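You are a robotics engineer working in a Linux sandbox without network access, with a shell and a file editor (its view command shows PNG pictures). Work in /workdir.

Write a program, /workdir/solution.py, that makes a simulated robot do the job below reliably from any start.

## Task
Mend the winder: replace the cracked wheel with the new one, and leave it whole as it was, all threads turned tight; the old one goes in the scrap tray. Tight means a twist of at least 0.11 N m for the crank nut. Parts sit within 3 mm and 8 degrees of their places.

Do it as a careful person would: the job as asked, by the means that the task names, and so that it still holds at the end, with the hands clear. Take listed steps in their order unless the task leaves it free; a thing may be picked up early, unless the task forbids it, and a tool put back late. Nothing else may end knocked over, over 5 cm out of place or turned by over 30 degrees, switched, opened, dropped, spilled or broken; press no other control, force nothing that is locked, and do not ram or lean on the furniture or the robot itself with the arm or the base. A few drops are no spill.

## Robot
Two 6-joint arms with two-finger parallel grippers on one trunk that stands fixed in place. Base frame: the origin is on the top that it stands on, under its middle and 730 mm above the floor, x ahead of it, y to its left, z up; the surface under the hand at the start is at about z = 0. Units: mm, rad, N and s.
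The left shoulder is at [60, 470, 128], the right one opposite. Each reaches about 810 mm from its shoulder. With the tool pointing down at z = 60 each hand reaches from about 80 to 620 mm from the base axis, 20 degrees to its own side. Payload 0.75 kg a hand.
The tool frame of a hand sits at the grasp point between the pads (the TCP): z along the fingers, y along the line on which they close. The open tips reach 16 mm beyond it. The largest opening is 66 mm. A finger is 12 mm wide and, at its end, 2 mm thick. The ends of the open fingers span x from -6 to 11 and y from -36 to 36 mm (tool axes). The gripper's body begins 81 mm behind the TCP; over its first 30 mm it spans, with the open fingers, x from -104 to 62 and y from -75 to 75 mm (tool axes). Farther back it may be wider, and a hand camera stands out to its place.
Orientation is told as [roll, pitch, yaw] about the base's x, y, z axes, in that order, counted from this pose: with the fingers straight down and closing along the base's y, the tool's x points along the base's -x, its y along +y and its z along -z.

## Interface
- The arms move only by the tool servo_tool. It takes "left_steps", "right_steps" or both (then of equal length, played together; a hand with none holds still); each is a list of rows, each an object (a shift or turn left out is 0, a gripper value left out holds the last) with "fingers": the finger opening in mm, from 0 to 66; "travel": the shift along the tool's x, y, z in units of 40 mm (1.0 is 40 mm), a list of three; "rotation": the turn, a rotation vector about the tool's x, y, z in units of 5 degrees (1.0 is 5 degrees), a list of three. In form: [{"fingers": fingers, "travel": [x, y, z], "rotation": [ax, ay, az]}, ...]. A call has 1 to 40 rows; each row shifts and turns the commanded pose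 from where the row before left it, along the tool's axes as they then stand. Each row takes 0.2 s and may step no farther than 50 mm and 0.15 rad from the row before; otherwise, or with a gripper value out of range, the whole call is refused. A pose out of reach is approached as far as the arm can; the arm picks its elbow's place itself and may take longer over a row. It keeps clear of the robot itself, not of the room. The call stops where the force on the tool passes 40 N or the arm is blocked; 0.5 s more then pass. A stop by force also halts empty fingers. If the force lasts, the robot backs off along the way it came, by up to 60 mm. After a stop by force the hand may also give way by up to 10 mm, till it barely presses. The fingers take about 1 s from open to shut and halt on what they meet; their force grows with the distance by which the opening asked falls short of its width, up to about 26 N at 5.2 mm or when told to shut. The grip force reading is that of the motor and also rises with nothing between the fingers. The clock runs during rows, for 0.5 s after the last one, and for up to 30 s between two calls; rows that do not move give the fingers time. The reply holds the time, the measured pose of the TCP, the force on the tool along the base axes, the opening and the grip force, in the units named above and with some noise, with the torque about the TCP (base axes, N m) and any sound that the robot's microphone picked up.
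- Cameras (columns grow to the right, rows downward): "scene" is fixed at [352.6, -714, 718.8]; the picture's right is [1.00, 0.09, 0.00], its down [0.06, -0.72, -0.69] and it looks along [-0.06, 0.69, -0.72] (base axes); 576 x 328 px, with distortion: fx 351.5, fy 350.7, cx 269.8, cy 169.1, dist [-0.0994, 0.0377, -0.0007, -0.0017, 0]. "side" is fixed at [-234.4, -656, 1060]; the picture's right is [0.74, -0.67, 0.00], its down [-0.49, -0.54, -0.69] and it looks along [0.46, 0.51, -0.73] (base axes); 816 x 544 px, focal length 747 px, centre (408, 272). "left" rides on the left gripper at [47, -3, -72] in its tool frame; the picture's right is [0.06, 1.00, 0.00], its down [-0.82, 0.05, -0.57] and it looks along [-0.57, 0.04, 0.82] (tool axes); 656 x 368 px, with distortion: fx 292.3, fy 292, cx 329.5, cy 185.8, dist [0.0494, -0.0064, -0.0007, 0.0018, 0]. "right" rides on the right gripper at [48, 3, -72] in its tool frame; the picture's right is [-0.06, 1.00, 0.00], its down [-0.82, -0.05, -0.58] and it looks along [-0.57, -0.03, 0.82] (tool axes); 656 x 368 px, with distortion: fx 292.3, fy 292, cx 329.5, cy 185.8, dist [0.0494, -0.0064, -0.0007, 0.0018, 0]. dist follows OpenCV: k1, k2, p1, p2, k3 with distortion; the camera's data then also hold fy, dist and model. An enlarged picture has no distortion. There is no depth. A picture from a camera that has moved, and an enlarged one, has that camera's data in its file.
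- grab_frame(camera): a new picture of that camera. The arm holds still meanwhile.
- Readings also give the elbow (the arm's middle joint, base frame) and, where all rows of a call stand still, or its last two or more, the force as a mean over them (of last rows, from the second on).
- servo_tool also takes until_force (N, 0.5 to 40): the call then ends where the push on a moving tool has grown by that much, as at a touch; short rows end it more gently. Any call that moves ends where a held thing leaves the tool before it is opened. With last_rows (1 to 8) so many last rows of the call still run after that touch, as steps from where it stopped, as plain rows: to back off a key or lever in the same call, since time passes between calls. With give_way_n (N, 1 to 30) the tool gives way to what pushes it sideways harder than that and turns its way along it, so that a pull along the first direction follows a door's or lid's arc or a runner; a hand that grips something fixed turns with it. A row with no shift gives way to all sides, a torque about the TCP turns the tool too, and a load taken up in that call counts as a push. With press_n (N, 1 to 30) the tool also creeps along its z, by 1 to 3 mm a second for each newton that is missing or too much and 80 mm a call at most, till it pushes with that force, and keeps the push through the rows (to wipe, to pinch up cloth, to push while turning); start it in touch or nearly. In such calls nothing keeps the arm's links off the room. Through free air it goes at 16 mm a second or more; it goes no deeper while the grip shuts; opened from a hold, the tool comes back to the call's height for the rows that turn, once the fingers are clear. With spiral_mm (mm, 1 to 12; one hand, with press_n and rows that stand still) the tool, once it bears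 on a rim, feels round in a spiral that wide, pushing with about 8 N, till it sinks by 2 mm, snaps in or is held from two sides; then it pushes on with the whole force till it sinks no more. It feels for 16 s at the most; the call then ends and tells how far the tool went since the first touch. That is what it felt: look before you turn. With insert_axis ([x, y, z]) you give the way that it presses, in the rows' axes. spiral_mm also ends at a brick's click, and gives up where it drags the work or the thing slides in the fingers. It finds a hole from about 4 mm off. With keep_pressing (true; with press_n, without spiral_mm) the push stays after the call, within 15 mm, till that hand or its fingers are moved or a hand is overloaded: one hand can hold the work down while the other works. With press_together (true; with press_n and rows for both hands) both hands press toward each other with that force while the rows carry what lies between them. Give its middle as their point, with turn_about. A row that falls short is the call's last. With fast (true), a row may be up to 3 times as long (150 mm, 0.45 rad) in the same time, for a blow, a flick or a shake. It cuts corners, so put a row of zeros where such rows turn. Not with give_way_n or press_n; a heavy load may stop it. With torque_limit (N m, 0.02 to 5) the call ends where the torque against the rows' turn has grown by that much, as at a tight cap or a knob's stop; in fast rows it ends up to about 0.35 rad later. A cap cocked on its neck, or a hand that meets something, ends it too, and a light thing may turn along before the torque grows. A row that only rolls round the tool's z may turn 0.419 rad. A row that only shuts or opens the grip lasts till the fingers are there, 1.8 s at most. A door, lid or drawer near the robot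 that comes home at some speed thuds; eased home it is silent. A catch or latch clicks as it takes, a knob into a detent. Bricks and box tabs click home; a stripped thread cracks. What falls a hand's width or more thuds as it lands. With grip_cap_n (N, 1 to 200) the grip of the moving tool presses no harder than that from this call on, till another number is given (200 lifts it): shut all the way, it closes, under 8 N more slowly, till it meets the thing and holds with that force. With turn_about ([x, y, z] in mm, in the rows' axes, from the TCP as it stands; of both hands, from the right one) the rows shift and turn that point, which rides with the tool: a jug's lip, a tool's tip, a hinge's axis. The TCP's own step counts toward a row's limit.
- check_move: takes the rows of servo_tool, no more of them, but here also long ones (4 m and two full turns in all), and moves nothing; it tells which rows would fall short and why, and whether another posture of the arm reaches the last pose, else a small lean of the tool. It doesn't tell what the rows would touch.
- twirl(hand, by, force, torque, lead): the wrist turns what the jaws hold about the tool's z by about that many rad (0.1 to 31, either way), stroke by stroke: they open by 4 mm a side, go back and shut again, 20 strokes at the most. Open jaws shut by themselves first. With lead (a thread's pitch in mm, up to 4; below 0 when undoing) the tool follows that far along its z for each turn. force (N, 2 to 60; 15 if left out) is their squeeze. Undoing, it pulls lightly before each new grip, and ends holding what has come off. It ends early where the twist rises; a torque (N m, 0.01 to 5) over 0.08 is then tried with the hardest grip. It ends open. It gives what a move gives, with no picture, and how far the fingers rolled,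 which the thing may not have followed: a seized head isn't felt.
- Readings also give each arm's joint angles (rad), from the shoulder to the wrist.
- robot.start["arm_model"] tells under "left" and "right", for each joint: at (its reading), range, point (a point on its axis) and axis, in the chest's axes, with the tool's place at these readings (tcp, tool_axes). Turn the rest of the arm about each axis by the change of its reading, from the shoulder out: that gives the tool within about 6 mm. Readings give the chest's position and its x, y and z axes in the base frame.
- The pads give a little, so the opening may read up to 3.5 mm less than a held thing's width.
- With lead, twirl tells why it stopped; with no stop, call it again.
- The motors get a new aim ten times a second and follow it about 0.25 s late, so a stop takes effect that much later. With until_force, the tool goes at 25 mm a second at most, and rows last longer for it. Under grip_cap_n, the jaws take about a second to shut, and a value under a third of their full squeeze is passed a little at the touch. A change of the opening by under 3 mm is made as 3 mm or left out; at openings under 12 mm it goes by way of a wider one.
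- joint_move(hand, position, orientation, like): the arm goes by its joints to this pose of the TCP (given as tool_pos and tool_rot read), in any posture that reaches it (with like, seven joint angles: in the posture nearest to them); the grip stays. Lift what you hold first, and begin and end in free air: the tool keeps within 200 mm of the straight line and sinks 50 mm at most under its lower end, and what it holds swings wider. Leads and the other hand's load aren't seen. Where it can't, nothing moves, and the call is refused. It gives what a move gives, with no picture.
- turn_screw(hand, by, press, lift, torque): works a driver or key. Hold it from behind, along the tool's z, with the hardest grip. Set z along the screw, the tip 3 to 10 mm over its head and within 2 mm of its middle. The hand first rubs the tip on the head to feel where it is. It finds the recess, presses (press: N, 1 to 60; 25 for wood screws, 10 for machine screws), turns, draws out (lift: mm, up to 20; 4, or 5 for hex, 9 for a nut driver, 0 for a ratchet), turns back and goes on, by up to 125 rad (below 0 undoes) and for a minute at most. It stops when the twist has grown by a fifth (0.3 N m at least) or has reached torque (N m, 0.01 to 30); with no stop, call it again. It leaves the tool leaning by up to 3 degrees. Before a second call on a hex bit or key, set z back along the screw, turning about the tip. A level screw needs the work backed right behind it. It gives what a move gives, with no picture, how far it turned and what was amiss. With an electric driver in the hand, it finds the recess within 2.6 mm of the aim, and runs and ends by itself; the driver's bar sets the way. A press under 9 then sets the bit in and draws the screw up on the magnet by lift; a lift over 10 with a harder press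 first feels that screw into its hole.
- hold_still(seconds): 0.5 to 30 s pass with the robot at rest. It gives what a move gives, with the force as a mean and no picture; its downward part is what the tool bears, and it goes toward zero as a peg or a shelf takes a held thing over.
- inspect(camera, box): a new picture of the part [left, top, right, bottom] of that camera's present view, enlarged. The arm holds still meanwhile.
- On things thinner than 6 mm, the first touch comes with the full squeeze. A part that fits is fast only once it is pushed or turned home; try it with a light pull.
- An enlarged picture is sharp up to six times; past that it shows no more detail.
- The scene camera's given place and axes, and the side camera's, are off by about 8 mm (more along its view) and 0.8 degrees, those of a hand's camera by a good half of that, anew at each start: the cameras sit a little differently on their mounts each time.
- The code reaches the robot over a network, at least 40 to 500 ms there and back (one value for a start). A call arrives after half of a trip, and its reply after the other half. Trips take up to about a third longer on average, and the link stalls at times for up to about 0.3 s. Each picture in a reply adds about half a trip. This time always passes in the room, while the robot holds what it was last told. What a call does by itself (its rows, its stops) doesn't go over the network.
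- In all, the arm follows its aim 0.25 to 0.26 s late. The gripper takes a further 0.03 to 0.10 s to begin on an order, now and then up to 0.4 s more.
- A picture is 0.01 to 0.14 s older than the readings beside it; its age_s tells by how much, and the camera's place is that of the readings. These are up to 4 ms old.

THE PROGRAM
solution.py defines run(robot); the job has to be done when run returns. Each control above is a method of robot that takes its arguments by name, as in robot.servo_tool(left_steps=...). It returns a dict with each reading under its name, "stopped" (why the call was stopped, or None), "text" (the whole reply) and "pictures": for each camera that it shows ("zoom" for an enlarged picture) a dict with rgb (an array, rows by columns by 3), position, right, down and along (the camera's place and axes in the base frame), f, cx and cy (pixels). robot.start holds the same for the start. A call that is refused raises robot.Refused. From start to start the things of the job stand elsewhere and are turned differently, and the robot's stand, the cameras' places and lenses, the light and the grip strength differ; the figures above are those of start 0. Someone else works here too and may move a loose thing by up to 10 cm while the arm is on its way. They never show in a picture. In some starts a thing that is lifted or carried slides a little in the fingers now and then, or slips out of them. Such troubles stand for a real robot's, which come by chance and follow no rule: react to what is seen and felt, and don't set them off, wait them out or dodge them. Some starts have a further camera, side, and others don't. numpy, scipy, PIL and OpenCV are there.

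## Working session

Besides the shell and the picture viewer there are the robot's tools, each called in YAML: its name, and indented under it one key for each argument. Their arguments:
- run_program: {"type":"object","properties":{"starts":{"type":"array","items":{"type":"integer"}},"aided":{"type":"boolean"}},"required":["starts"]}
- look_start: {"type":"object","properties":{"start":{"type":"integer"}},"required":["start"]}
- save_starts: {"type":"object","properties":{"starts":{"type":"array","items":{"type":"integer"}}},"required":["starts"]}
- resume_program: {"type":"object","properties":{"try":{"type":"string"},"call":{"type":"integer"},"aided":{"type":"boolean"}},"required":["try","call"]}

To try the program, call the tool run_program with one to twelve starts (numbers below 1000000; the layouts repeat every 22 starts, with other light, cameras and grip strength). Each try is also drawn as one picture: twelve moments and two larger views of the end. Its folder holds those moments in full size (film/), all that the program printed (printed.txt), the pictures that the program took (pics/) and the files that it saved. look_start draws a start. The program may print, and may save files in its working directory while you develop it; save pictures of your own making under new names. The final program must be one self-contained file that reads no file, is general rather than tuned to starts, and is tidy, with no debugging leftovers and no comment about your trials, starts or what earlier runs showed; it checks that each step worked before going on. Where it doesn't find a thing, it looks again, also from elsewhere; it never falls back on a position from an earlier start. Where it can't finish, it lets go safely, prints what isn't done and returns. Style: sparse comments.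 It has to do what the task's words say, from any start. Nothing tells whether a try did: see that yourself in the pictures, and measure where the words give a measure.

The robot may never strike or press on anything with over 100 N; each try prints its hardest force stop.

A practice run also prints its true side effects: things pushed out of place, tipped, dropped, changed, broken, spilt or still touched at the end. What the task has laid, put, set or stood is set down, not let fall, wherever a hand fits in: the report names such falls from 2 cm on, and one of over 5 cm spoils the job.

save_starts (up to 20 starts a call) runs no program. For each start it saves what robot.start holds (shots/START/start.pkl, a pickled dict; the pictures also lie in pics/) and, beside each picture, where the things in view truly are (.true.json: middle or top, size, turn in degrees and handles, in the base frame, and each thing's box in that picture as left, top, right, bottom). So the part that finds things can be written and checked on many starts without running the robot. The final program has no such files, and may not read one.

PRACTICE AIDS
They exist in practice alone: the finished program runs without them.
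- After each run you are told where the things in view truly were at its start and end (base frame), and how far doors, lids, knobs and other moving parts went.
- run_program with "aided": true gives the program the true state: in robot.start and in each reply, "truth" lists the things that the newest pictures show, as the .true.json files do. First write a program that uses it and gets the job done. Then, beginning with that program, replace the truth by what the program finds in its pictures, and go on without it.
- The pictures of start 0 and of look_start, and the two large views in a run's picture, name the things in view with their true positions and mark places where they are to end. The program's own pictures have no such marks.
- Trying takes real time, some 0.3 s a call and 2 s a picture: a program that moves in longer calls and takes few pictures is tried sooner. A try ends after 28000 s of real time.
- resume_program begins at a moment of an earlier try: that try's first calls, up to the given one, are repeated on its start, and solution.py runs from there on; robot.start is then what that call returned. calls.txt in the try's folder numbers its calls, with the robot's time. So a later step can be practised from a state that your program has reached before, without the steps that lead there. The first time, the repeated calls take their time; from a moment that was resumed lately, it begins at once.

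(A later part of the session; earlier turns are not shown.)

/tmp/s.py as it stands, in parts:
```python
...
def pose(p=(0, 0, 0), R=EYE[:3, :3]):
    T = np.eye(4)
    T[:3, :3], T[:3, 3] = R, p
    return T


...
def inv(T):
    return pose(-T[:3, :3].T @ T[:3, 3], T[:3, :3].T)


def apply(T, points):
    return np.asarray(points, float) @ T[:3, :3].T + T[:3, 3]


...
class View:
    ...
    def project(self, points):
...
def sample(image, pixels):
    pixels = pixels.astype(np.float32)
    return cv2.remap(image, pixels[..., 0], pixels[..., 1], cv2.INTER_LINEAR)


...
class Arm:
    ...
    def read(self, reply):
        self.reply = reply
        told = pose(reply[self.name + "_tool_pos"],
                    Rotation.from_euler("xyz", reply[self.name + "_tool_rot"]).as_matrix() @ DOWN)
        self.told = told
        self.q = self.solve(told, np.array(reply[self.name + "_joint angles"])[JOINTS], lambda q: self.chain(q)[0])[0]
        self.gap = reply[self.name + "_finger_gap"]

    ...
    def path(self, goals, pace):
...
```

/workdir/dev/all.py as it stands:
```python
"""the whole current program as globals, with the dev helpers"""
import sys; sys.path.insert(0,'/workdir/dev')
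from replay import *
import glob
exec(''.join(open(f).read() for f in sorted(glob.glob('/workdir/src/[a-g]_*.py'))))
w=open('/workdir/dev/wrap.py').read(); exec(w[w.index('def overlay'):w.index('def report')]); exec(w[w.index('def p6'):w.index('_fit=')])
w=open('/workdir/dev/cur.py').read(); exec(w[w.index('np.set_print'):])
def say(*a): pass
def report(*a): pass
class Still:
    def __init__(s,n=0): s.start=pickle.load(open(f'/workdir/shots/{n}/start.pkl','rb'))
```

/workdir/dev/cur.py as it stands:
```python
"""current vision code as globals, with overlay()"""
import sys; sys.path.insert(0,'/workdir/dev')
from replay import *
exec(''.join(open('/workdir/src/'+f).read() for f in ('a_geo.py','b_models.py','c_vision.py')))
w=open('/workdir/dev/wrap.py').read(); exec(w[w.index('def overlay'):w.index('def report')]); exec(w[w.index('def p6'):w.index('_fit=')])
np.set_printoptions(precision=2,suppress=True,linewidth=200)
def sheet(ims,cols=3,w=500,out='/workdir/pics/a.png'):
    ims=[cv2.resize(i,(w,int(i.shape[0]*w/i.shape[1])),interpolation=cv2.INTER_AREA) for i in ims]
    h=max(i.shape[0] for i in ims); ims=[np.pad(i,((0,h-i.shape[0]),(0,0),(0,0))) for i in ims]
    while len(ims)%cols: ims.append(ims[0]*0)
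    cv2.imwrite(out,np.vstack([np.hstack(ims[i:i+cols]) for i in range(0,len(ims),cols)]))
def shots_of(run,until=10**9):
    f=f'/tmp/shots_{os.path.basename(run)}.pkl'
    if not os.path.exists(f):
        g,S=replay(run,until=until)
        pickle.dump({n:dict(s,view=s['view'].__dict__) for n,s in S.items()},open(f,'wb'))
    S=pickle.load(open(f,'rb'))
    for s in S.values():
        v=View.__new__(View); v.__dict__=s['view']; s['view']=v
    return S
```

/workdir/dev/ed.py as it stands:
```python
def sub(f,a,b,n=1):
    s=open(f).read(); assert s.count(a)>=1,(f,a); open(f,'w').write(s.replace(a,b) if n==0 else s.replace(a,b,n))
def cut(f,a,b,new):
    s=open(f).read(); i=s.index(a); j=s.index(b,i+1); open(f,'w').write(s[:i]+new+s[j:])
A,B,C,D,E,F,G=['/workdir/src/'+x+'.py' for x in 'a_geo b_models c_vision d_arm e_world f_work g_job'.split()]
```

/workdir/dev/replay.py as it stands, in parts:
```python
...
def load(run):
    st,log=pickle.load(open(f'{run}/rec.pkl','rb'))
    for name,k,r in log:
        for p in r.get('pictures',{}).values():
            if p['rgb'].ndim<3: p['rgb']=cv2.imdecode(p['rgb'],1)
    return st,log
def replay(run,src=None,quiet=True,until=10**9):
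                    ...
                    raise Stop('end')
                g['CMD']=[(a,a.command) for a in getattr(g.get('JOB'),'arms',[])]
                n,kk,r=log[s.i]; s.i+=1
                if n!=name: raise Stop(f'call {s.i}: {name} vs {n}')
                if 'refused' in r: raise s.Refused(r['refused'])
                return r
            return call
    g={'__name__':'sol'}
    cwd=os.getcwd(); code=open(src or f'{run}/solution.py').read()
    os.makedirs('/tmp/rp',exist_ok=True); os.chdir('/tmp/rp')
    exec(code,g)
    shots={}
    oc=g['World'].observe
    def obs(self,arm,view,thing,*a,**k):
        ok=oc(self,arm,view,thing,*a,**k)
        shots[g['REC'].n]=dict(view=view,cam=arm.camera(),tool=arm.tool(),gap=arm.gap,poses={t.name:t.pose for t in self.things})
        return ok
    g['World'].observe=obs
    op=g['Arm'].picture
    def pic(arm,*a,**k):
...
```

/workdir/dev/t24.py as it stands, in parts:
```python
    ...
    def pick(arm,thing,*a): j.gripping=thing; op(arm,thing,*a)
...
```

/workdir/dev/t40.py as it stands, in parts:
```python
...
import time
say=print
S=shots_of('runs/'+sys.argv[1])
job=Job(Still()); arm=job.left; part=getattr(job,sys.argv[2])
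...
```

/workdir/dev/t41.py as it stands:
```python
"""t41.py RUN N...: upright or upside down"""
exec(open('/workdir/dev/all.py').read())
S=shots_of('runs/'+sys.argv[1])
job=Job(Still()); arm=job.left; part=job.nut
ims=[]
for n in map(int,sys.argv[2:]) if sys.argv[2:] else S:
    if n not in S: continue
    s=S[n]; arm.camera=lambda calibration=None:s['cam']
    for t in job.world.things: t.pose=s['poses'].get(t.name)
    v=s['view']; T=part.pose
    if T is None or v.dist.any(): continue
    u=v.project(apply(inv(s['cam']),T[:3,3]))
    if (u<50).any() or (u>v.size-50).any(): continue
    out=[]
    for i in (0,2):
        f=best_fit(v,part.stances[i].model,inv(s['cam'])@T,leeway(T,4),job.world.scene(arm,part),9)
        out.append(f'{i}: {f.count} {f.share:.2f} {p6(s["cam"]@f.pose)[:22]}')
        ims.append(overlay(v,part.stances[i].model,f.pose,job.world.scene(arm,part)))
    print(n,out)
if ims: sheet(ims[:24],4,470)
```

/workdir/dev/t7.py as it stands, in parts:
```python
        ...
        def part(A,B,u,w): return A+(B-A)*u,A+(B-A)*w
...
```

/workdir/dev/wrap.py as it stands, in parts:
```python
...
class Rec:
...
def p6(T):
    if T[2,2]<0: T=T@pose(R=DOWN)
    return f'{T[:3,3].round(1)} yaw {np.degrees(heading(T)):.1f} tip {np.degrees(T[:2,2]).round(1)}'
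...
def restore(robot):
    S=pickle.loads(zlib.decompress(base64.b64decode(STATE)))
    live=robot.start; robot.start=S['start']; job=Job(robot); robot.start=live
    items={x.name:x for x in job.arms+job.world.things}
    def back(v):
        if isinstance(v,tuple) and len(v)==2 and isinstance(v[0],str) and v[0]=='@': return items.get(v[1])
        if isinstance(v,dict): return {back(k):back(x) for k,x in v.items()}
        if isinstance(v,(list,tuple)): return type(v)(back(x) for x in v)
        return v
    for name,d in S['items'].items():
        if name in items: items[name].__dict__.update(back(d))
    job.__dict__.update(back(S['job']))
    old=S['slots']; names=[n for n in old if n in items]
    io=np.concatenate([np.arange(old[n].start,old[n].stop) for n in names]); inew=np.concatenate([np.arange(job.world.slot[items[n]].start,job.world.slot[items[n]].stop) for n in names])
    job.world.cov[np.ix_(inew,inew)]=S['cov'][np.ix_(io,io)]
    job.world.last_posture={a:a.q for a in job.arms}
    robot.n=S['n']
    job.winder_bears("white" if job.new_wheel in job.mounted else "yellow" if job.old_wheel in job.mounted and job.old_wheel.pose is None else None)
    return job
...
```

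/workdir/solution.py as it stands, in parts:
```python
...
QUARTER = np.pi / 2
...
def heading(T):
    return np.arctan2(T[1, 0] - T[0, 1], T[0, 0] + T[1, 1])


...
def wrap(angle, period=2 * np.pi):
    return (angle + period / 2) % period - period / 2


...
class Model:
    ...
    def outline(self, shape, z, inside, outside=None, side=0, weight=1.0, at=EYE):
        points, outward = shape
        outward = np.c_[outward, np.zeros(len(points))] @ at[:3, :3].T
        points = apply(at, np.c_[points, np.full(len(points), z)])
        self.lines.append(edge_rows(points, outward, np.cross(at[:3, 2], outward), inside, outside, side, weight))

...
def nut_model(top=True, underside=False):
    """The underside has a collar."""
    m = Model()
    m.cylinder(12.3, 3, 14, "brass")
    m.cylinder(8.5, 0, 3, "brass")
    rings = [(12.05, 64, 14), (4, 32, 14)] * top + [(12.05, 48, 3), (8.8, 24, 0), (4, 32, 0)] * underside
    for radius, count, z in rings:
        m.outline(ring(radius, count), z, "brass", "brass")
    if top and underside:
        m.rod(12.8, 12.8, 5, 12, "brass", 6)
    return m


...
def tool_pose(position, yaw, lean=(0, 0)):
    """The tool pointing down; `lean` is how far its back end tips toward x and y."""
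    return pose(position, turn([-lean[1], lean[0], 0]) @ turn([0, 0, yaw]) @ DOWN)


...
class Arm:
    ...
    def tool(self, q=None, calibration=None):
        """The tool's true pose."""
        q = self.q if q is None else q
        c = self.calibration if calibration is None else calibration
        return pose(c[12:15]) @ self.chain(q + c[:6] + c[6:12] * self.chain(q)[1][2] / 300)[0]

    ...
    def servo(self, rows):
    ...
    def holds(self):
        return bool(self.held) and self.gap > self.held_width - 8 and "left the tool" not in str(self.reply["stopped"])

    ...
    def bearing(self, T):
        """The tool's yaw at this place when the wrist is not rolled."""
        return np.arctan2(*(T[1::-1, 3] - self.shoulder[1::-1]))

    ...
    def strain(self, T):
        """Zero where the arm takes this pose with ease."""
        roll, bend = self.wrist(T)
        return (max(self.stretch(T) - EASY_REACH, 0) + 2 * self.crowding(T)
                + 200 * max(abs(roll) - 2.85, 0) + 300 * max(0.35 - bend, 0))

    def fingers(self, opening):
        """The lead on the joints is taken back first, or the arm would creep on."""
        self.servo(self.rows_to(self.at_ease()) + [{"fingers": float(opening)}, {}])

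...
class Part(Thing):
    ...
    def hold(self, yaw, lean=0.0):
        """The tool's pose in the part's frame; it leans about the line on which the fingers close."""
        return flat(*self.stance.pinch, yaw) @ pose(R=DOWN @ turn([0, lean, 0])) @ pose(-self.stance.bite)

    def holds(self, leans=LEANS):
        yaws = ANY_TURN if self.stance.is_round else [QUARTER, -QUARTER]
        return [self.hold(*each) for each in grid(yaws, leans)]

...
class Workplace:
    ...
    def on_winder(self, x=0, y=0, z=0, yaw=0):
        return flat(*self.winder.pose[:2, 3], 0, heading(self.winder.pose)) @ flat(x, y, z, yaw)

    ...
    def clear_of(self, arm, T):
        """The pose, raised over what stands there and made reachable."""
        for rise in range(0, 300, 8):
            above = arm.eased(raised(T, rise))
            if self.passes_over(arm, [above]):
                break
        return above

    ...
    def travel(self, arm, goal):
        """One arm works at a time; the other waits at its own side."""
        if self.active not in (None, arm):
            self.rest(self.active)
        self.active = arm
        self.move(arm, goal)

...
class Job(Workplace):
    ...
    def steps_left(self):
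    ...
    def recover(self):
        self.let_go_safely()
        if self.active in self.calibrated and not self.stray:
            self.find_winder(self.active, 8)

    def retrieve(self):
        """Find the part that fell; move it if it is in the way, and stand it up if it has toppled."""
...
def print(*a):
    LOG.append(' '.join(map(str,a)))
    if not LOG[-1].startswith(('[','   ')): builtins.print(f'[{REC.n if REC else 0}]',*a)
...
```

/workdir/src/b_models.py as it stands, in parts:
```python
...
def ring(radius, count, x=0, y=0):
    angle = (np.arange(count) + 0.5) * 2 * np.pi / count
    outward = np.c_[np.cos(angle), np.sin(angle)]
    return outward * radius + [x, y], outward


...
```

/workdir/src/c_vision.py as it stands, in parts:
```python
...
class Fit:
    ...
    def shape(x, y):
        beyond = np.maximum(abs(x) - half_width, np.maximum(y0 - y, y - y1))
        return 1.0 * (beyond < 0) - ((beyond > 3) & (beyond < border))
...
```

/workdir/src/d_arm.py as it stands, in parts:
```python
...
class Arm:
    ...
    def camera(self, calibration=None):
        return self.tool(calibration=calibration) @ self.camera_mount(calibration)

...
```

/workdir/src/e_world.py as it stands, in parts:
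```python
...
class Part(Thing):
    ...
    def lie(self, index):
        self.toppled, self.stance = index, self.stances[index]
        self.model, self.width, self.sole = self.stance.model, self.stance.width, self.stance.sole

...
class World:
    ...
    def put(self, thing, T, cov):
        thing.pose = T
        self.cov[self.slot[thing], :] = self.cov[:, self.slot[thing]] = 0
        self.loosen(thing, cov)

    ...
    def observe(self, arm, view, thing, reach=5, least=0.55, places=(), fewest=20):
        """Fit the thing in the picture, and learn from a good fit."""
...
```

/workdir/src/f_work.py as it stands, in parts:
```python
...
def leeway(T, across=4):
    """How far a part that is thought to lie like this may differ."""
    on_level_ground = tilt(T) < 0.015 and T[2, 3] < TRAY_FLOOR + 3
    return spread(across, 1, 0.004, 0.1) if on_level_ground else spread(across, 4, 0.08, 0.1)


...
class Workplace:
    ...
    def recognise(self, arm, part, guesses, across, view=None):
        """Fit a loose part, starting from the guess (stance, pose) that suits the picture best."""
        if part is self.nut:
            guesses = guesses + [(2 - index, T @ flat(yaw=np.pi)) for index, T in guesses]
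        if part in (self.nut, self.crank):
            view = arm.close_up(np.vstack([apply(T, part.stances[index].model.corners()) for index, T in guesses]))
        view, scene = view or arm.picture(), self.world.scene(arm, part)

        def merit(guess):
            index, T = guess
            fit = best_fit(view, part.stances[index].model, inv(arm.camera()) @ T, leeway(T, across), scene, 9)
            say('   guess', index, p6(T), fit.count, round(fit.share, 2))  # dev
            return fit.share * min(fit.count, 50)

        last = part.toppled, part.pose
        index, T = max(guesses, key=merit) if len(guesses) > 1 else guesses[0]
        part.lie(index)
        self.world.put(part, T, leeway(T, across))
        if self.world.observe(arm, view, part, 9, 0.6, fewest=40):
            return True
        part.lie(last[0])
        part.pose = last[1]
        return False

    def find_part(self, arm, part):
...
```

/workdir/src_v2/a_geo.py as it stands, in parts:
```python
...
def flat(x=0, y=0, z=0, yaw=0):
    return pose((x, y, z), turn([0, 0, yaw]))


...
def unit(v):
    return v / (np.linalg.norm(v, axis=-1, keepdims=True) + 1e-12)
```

View /workdir/pics/a.png

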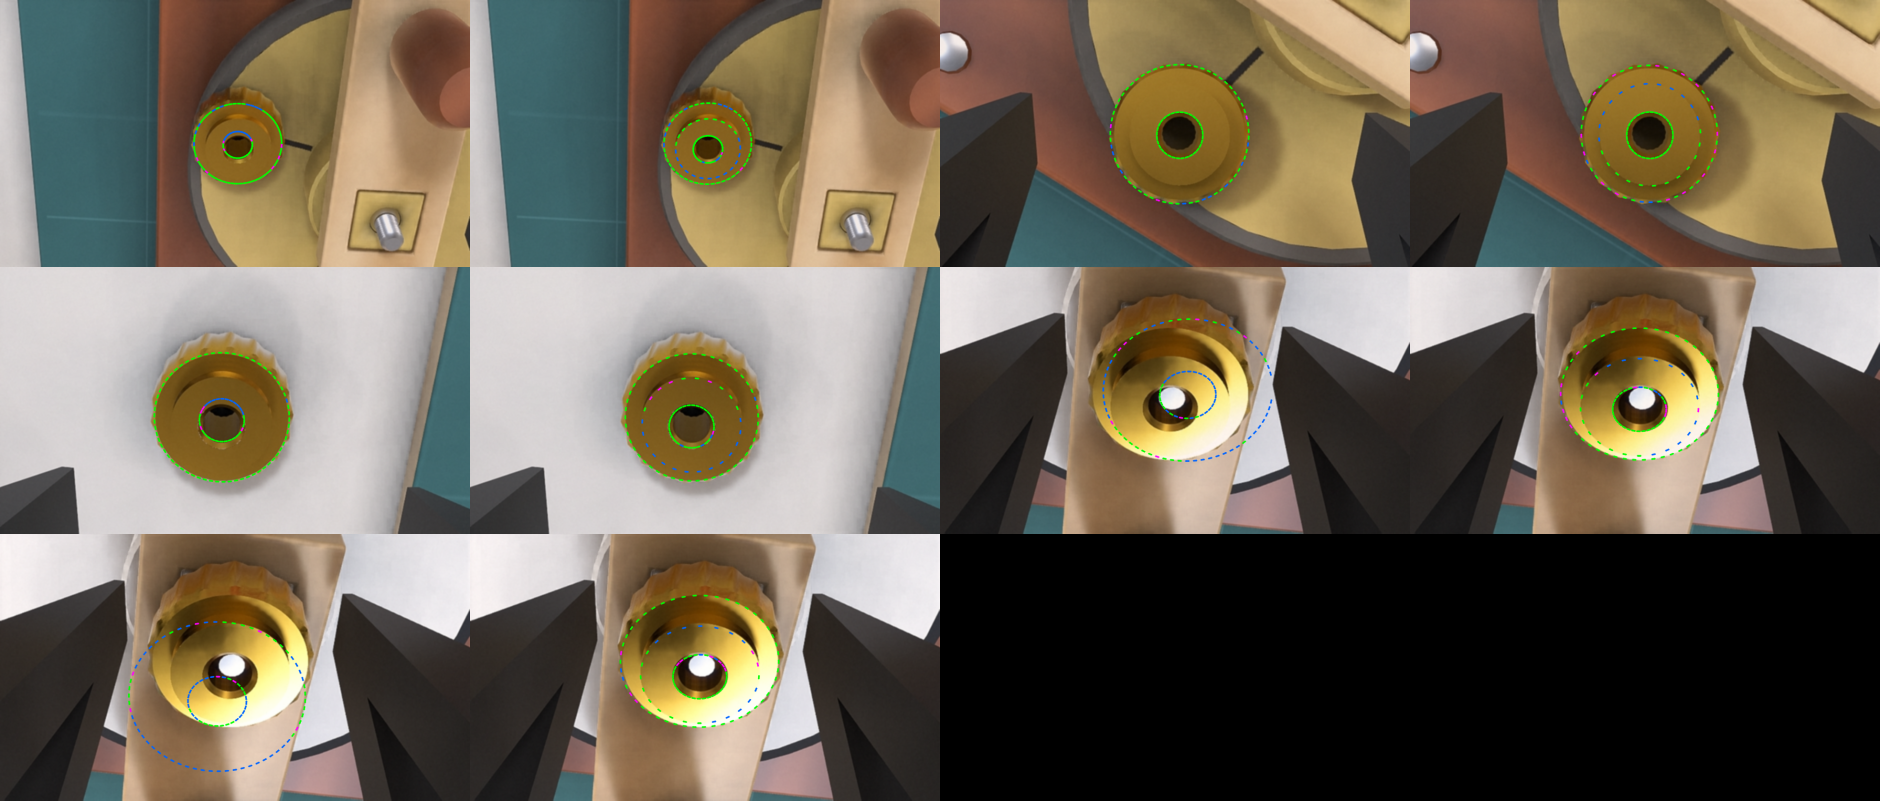

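```bash
cd /workdir && mkdir -p /tmp/faces && cat > dev/t42.py <<'EOF'
"""t42.py RUN N: rectified faces of the nut in a recorded try"""
import sys; sys.path.insert(0,'/workdir/dev')
from replay import *
run=sys.argv[1]; out=[]
src=open(f'{run}/solution.py').read()
src+='''
FACES=[]
_rep=report
def report(tag,f):
    if tag.endswith('nut'):
        for n,view,model,g,others,exp in FITS[::-1]:
            if g is f and f.share>0.5 and not view.dist.any():
                line=np.arange(-150,151)*0.1
                P=apply(f.pose,np.stack([*np.meshgrid(line,line),np.full((301,301),14.)],-1)); px=view.project(P)
                FACES.append(dict(n=n,tag=tag,rgb=sample(view.rgb,px).astype(np.float16),clear=sample(view.clear,px)>0.5,eye=inv(f.pose)[:3,3],share=f.share,ppm=view.focal[0]/f.pose[2,3])); break
    del FITS[:-3]
'''
open('/tmp/faces/src%s.py'%run[-3:],'w').write(src)
import replay as R
class NoStore(dict):
    def __setitem__(s,k,v): pass
code=open('/workdir/dev/replay.py').read().replace('shots={}','shots=NoStore()'); exec(code)
g,_=replay(run,src='/tmp/faces/src%s.py'%run[-3:],until=int(sys.argv[2]))
pickle.dump(g['FACES'],open('/tmp/faces/%s.pkl'%run[-3:],'wb')); print(run,len(g['FACES']))
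EOF
(for s in 120 121 123 124 125 126; do timeout 200 python3 dev/t42.py runs/035_start$s 400; done) & (for s in 122 127 128 129 130 131; do timeout 200 python3 dev/t42.py runs/035_start$s 460; done); wait
```

```text
runs/035_start122 31
runs/035_start127 19
runs/035_start128 19
runs/035_start129 19
runs/035_start130 23
runs/035_start131 19
runs/035_start121 19
runs/035_start123 23
runs/035_start124 20
runs/035_start125 24
runs/035_start126 21
```

```bash
cd /workdir && cat > dev/t43.py <<'EOF'
exec(open('/workdir/dev/all.py').read())
def measure(f):
    L=np.log(f['rgb'].astype(np.float32)+8)[...,:2].mean(-1)
    a=np.radians(np.arange(0,360,4)); r=np.arange(5.6,11.01,0.1)
    out=np.c_[np.cos(a),np.sin(a)]
    px=(r[None,:,None]*out[:,None]+15)/0.1
    P=sample(L,px); ok=sample(f['clear'].astype(np.float32),px).min(1)>0.5
    P=cv2.blur(np.vstack([P[-3:],P,P[:3]]),(1,5))[3:-3]
    res=P-np.polynomial.polynomial.polyval(r,np.polynomial.polynomial.polyfit(r,P.T,2))
    rough=res.std(1)
    near=(out@unit(f['eye'][:2])>0.3)&ok
    return (np.median(rough[near]) if near.any() else np.nan),np.percentile(rough[ok],70),P
rows=[]
for fn in sorted(glob.glob('/tmp/faces/*.pkl')):
    F=pickle.load(open(fn,'rb'))
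    print(fn[-7:-4],' '.join(f"{f['n']}{'h' if 'held' in f['tag'] else ''}:{measure(f)[0]*1e3:.0f}/{measure(f)[1]*1e3:.0f}" for f in F))
    rows+=[(measure(f)[0],fn[-7:-4],f) for f in F]
ims=[]
up=[x for x in rows if not(x[1]=='122' and x[2]['n']>66)]; dn=[x for x in rows if x[1]=='122' and x[2]['n']>66]
for m,r,f in sorted(up,key=lambda x:-x[0])[:16]+sorted(dn,key=lambda x:x[0])[:16]:
    im=f['rgb'][...,::-1].astype(np.uint8).copy(); cv2.putText(im,f"{r} {f['n']} {m*1e3:.0f}",(5,20),0,0.7,(255,0,0),2); ims.append(im)
sheet(ims,8,230)
EOF
python3 dev/t43.py
```

```text
121 20:3/3 24:4/4 29:3/4 33:4/4 37:4/4 41:4/4 45:5/4 49:4/4 57h:6/5 171:3/3 180h:2/2 192:1/2 197:1/2 204:2/2 209:1/2 213:1/1 218:1/2 230:1/2 262:5/5
122 18:4/4 25:6/5 31:3/3 38:3/4 44:4/4 48:4/4 53:3/4 58:4/4 71:48/38 74:3/37 83h:75/83 249:64/35 258h:187/141 277:62/49 280:59/35 289:66/52 292:112/143 299:50/41 316:61/49 325:103/135 330:93/129 335:120/108 340:128/116 341:135/120 346:128/129 358:115/105 398:65/52 407:98/128 414:60/43 422:129/89 451:84/84
123 19:5/4 24:4/4 28:4/3 32:4/4 36:4/4 40:3/3 44:4/3 48:3/3 56h:2/2 198:2/3 209:2/2 212:2/2 219h:4/3 226:3/3 235h:4/5 246:4/6 250:3/5 255:4/5 259:3/5 264:3/5 268:3/5 279:4/7 311:3/4
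124 18:5/5 22:4/5 27:4/5 31:4/5 36:5/5 40:4/4 44:4/5 48:4/4 56h:3/3 188:3/3 198h:6/7 202h:6/9 214:6/13 221:8/14 226:8/9 230:7/8 237:6/9 241:6/11 246:8/14 280:6/5
125 21:2/2 26:2/3 30:2/3 34:3/3 39:2/2 49:2/2 54:2/2 58:2/2 67h:4/4 201:2/1 212:1/1 219:0/0 222:1/2 231h:12/6 238:2/2 249h:5/5 261:6/5 265:6/5 270:5/4 274:5/4 280:6/4 284:5/4 288:4/4 327:6/6
126 19:6/6 27:6/5 32:5/5 37:5/5 42:5/5 48:5/5 53:5/5 58:5/5 67h:6/7 217:3/4 229h:3/4 238h:4/4 241h:3/4 255:3/4 260:3/3 265:3/3 270:3/3 275:3/3 280:3/3 297:3/3 321:7/6
127 19:6/5 25:5/5 31:5/5 37:5/5 43:7/6 49:6/6 55:5/5 60:5/5 69h:9/8 178:3/3 190h:7/7 205:7/7 210:6/7 218:7/6 224:7/7 230:7/7 235:7/7 240:6/6 283:8/8
128 18:6/5 23:5/4 27:6/4 31:4/4 38:3/3 43:5/3 47:5/4 54:5/3 64h:14/7 187:2/2 199h:2/2 207:1/1 212:1/2 216:1/1 220:1/1 224:1/2 229:1/2 236:1/1 264:5/4
129 19:5/4 25:4/4 30:4/5 34:4/4 39:4/4 47:5/4 51:5/4 55:4/4 63h:4/4 193:3/3 205h:8/7 217:6/6 222:5/7 226:5/6 230:7/6 235:6/8 240:6/7 250:8/9 294:5/5
130 20:7/6 25:5/5 30:5/5 35:5/5 40:5/5 45:5/5 50:5/5 56:5/5 65h:5/3 194:4/5 206:3/4 209:4/4 215h:8/8 222:4/4 234h:4/15 248:4/6 253:3/12 258:3/8 263:3/10 268:4/10 273:3/8 287:3/11 318:7/6
131 18:5/4 22:5/4 26:4/3 30:4/3 34:4/4 38:4/3 42:3/3 46:4/4 54h:9/9 247:2/2 256h:3/3 266:2/3 272:2/2 278:2/3 283:2/2 289:2/2 295:2/2 309:1/2 347:4/4
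```

View /workdir/pics/a.png

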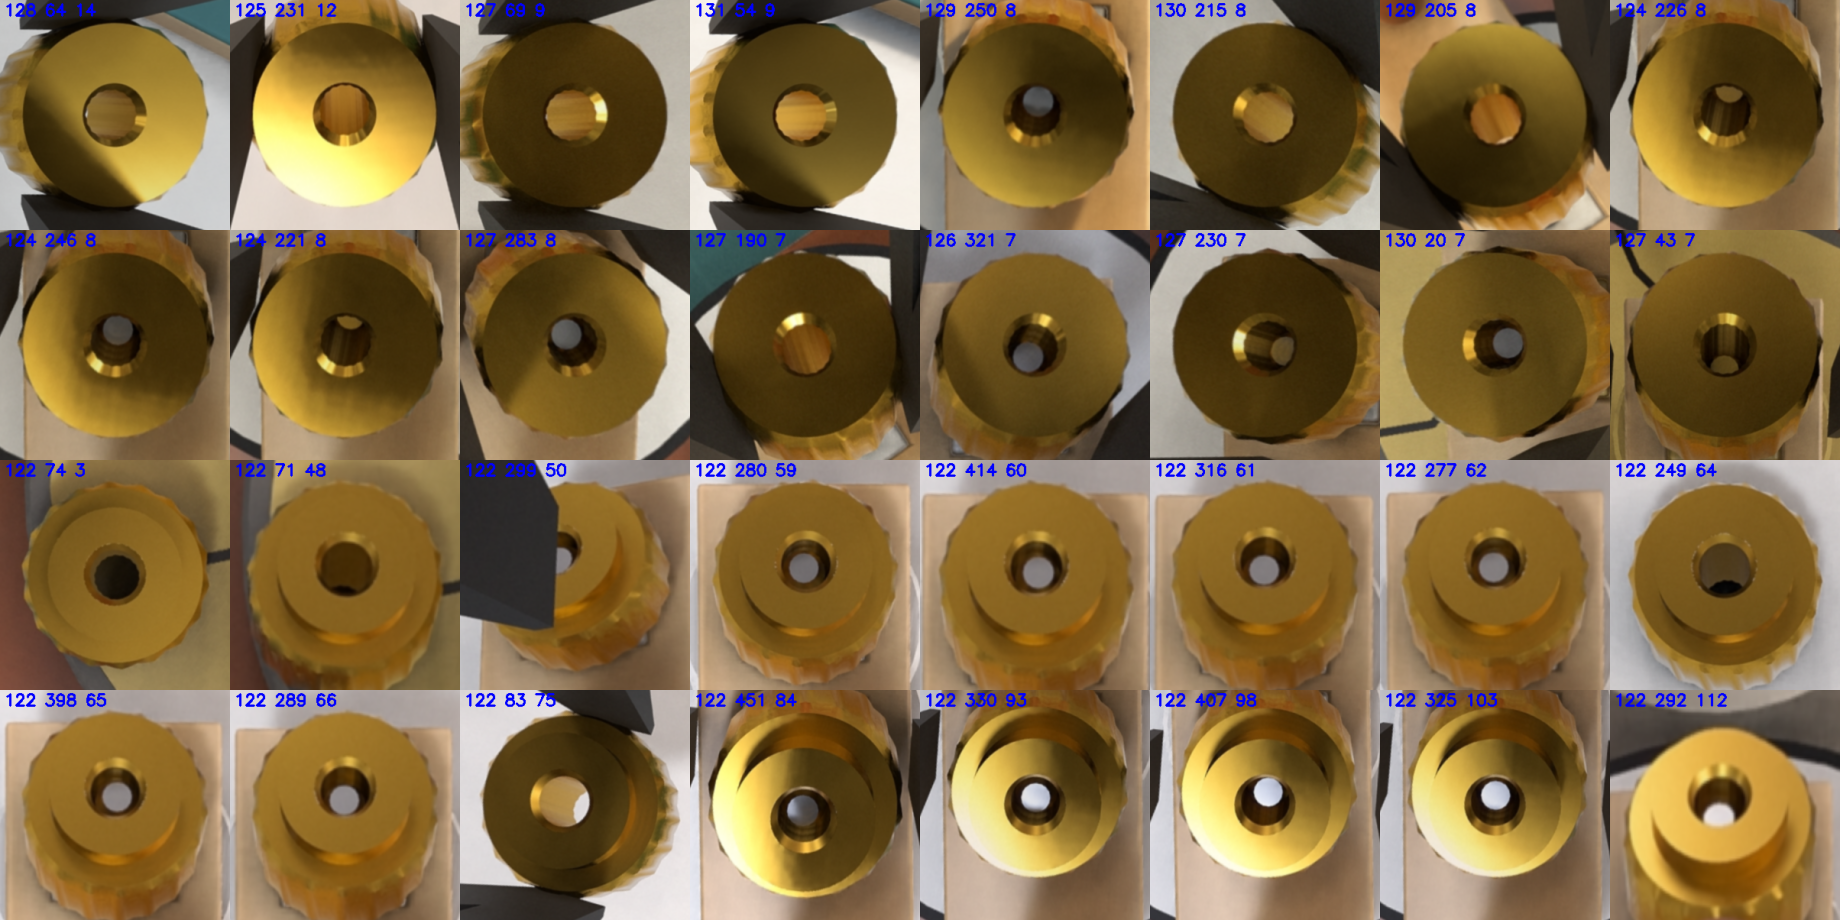

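```bash
cd /workdir && python3 - <<'EOF'
exec(open('/workdir/dev/ed.py').read())
s=open(C).read().rstrip('\n')+'''


def is_reversed(view, nut):
    """Whether the nut (camera pose) shows a collar where its top should be, or a smooth face for its underside."""
    eye = unit(inv(nut)[:3, 3] - [0, 0, 7])
    radii, roughness = np.arange(5.6, 11, 0.1), []
    spokes = ring(1, 90)[0][:, None] * radii[:, None]
    for z in (11, 14) if eye[2] > 0 else (0, 3):
        pixels = view.project(apply(nut, np.dstack([spokes, np.full(spokes.shape[:2], z)])))
        clear = sample(view.clear, pixels).min(1) > 0.5
        if abs(eye[2]) < 0.4 or clear.mean() < 0.5:
            return False
        level = cv2.blur(np.log(sample(view.rgb, pixels)[clear, :, :2] + 8).mean(-1), (1, 5))
        roughness.append(np.percentile(np.sqrt(np.polyfit(radii, level.T, 2, full=True)[1] / len(radii)), 70))
    say('roughness', np.round(roughness, 3) * 1e3, eye)  # dev
    return (min(roughness) > 0.021) == (eye[2] > 0)


'''
open(C,'w').write(s)
sub(F,"""        if self.world.observe(arm, view, part, 9, 0.6, fewest=40):
            return True
        part.lie(last[0])
        part.pose = last[1]
        return False
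""","""        if not self.world.observe(arm, view, part, 9, 0.6, fewest=40):
            part.lie(last[0])
            part.pose = last[1]
            return False
        if part is self.nut and is_reversed(view, inv(arm.camera()) @ part.pose @ part.stance.frame):
            part.lie(2 - index)
            self.world.put(part, part.pose @ flat(yaw=np.pi), leeway(part.pose, 2))
        return True
""")
s=open('dev/t41.py').read()
s=s.replace("""        ims.append(""","""        if f.share>0.55: out.append(is_reversed(v,f.pose@part.stances[i].frame))
        ims.append(""").replace("S=shots_of","say=print\nS=shots_of")
open('dev/t41.py','w').write(s)
EOF
timeout 300 python3 dev/t41.py 035_start122 18 25 31 $(seq 60 90) $(seq 245 290)
```

```text
roughness [41.  4.] [ 0.51 -0.09  0.85]
18 ['0: 81 0.84 [376.7  97.   69. ] ya', np.False_, '2: 50 0.48 [376.7  97.   71.9] ya']
roughness [52.  4.] [ 0.5  -0.08  0.86]
25 ['0: 80 0.83 [376.6  97.1  69.8] ya', np.False_, '2: 50 0.48 [376.5  97.1  72.8] ya']
roughness [46.  4.] [ 0.51 -0.08  0.86]
31 ['0: 81 0.84 [376.6  97.3  70.7] ya', np.False_, '2: 49 0.47 [376.5  97.3  73.7] ya']
roughness [59. 39.] [-0.04  0.42  0.91]
roughness [30. 40.] [-0.05 -0.4  -0.92]
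71 ['0: 67 0.70 [334.4 110.9  41.2] ya', np.True_, '2: 78 0.75 [334.1 110.3  43.7] ya', np.False_]
roughness [35. 37.] [0.03 0.05 1.  ]
roughness [37. 36.] [ 0.02 -0.03 -1.  ]
74 ['0: 86 0.90 [334.4 111.3  45.4] ya', np.True_, '2: 74 0.71 [334.2 111.   46. ] ya', np.False_]
roughness [42. 35.] [0.04 0.35 0.94]
roughness [50. 35.] [ 0.02 -0.36 -0.93]
249 ['0: 79 0.82 [228.7 149.   -0.5] ya', np.True_, '2: 81 0.78 [228.7 148.1   0.4] ya', np.False_]
roughness [130. 121.] [ 0.07  0.53 -0.85]
270 ['0: 29 0.31 [375.3  91.9  71.7] ya', '2: 76 0.73 [377.3  96.3  69.3] ya', np.False_]
roughness [128. 118.] [ 0.08  0.53 -0.84]
271 ['0: 32 0.33 [379.1  96.   78.1] ya', '2: 77 0.74 [377.4  96.1  69.6] ya', np.False_]
roughness [72. 52.] [-0.02  0.44  0.9 ]
277 ['0: 63 0.66 [376.6 101.5  74.2] ya', np.True_, '2: 57 0.55 [376.7  99.7  74.5] ya']
roughness [78. 37.] [-0.    0.38  0.92]
roughness [43. 28.] [-0.02 -0.42 -0.91]
280 ['0: 58 0.60 [376.9 101.1  74.4] ya', np.True_, '2: 69 0.66 [376.7 100.4  75.9] ya', np.False_]
roughness [67. 54.] [-0.02  0.39  0.92]
roughness [34. 51.] [-0.03 -0.51 -0.86]
289 ['0: 54 0.56 [376.3 100.2  73.2] ya', np.True_, '2: 62 0.60 [376.1  98.8  72.8] ya', np.False_]
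```

```bash
cd /workdir && python3 - <<'EOF'
exec(open('/workdir/dev/ed.py').read())
cut(B,"    rings = [(12.05, 64, 14)","    if top and underside:",'''    rings = [(12.05, 64, 14, 1), (4, 32, 14, 1)] * top + [(12.05, 64, 3, 1), (8.9, 24, 0, 0.2), (4, 32, 0, 1)] * underside
    for radius, count, z, weight in rings:
        m.outline(ring(radius, count), z, "brass", "brass", weight=weight)
''')
sub('dev/wrap.py',"    job.__dict__.update(back(S['job']))\n","    job.__dict__.update(back(S['job']))\n    for t in job.world.things:\n        if isinstance(t,Part): t.lie(t.toppled)\n")
EOF
cat > dev/drops.py <<'EOF'
import random
def truth(job, part):
    r = job.robot.grab_frame(camera='scene')
    for t in r.get('truth', []):
        if t.get('name') == {'nut': 'crank nut'}.get(part.name, part.name): return {k: t[k] for k in ('centre', 'yaw', 'tilt')}
def drops(job, count):
    rng = random.Random(int(abs(job.robot.start['left_tool_pos'][0]) * 10) + job.robot.n)
    arm = job.left
    for i in range(count):
        part = [job.nut, job.crank][i % 2]
        arm = job.nut_arm if part is job.nut else job.left
        try:
            job.pick(arm, part, -QUARTER * arm.side, [part.hold(QUARTER)] if part is job.crank else part.holds([0]))
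            spot = job.on_winder(rng.uniform(-150, -20), rng.uniform(20, 170) if arm is job.left else rng.uniform(-60, 60))[:2, 3]
            yaw = arm.bearing(flat(*spot)) + rng.uniform(-2, 2)
            a, l = rng.uniform(0, 6.28), rng.uniform(0.3, 0.75)
            for _ in range(40):
                goal = job.clear_of(arm, tool_pose((*spot, rng.uniform(90, 120)), yaw, (l * np.cos(a), l * np.sin(a))))
                if arm.strain(goal) < 5: break
                a += 0.7
            job.travel(arm, goal)
            arm.held = None
            arm.fingers(60); arm.servo([{}] * 6)
            job.stray = part; fall = arm.tool() @ arm.grip; part.pose = flat(*fall[:2, 3], 0, heading(fall))
        except Trouble as e:
            print('SETUP TROUBLE', e); job.recover()
            if not job.stray: continue
        part = job.stray
        print('DROPPED', i, part.name, truth(job, part))
        for k in range(3):
            try: job.retrieve(); break
            except (Trouble, job.robot.Refused) as e:
                print('TROUBLE', e)
                try: job.recover()
                except (Trouble, job.robot.Refused) as e: print('TROUBLE in recover', e)
        print('RETRIEVED' if job.stray is None else 'LOST', part.name, part.toppled, part.pose is not None and p6(part.pose), truth(job, part))
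        if job.stray: break
def _run(robot):
    job = Job(robot)
    while job.crank in job.mounted or job.stray or any(a.held for a in job.arms):
        try: job.steps_left()[0][1]()
        except Trouble as e: print('TROUBLE', e); job.recover()
    drops(job, 8)
def resumed(job):
    drops(job, 8)
EOF
cat src/[a-g]_*.py dev/wrap.py dev/drops.py > solution.py && python3 -m py_compile solution.py && cat dev/t24.py | head -50
```

```text
"""kinematic dry run of the whole job: perfect vision, no contact; prints the least true clearance of every glide"""
exec(open('/workdir/dev/t12.py').read().split("if __name__")[0])
import time
say=lambda *a:None
def dry(ax,wheel=(-55,180),verbose=True):
    j=mk(0,ax); j.new_wheel.pose=flat(ax[0]+wheel[0],ax[1]+wheel[1],8); out=[]; step=['']
    def follow(arm,path,learn=True,urge=0):
        worst=(999,'');
        for q in path:
            T=arm.tool(q); P=hand_points(arm.gap)[16:]
            r=j.world.room(apply(T,P)).min()
            if r<worst[0]: worst=(r,p6(T))
            if arm.crowding(T)>3: out.append(f'{step[0]}: crowding {arm.crowding(T):.0f} {p6(T)}')
            if arm.stretch(T)>585: out.append(f'{step[0]}: stretch {arm.stretch(T):.0f} {p6(T)}')
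        if worst[0]<15: out.append(f'{step[0]}: {arm.name} body room {worst[0]:.0f} at {worst[1]}')
        if arm.held:
            z=max((arm.tool(q)@arm.grip)[2,3] for q in path)
            if z>112: out.append(f'{step[0]}: carries {arm.held.name} at {z:.0f}')
        arm.q=path[-1]
    for a in j.arms:
        a.follow=lambda *x,a=a,**k: follow(a,*x,**k); a.regain_command=lambda:None
        a.fingers=lambda o,a=a: setattr(a,'gap',o if o>20 else j.gripping.width-1.5)
        a.settle=lambda goal,*x,a=a,**k: a.glide(goal)
        a.picture=lambda *x:None; a.push=lambda:0; a.find_mount=lambda:True
        def roll(angle,rise=0,opening=None,a=a): a.glide(flat(z=rise)@a.tool()@flat(yaw=-angle))
        a.roll=roll
    j.look=lambda *a,**k:True; j.look_at_winder=lambda *a:None; j.check_grip=lambda *a:None; j.boss_turn=lambda *a:0.2
    first=lambda h:(lambda arm,thing=None,*x:next(j.views(arm,thing if isinstance(thing,Thing) else h[0],h[1])))
    j.find_winder=first((j.winder,220)); j.find_tray=first((j.tray,185)); j.find_part=first((None,175))
    def ct(arm,yaw):
        for s in ((0,0),(-55,-55)): j.travel(arm,flat(*(j.tray.pose[:2,3]+s),62,yaw)@inv(arm.grip))
    j.check_tray=ct
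    op=j.pick
    def pick(arm,thing,*a): j.gripping=thing; op(arm,thing,*a)
    j.pick=pick; j.gripping=j.nut
    j.slip_on=lambda arm,seat,*a: arm.glide(seat@inv(arm.grip))
    j.nut_is_free=lambda arm: j.old_wheel in j.mounted
    def survey():
        for a in j.arms: j.rest(a)
        j.calibrate(j.nut_arm)
    def tight(): j.tight=True; j.nut.pose=j.on_winder(z=69); j.nut_arm.glide(j.nut_arm.eased(raised(j.nut_arm.tool(),50)))
    j.survey=survey; j.tighten_nut=tight
    t0=time.time()
    while j.steps_left():
        step[0],f=j.steps_left()[0]
        try: f()
        except Trouble as e: out.append(f'{step[0]}: TROUBLE {e}'); break
    for a in j.arms: j.rest(a)
    seen=set(); print(ax,wheel,f'{time.time()-t0:.0f}s')
    for o in out:
```

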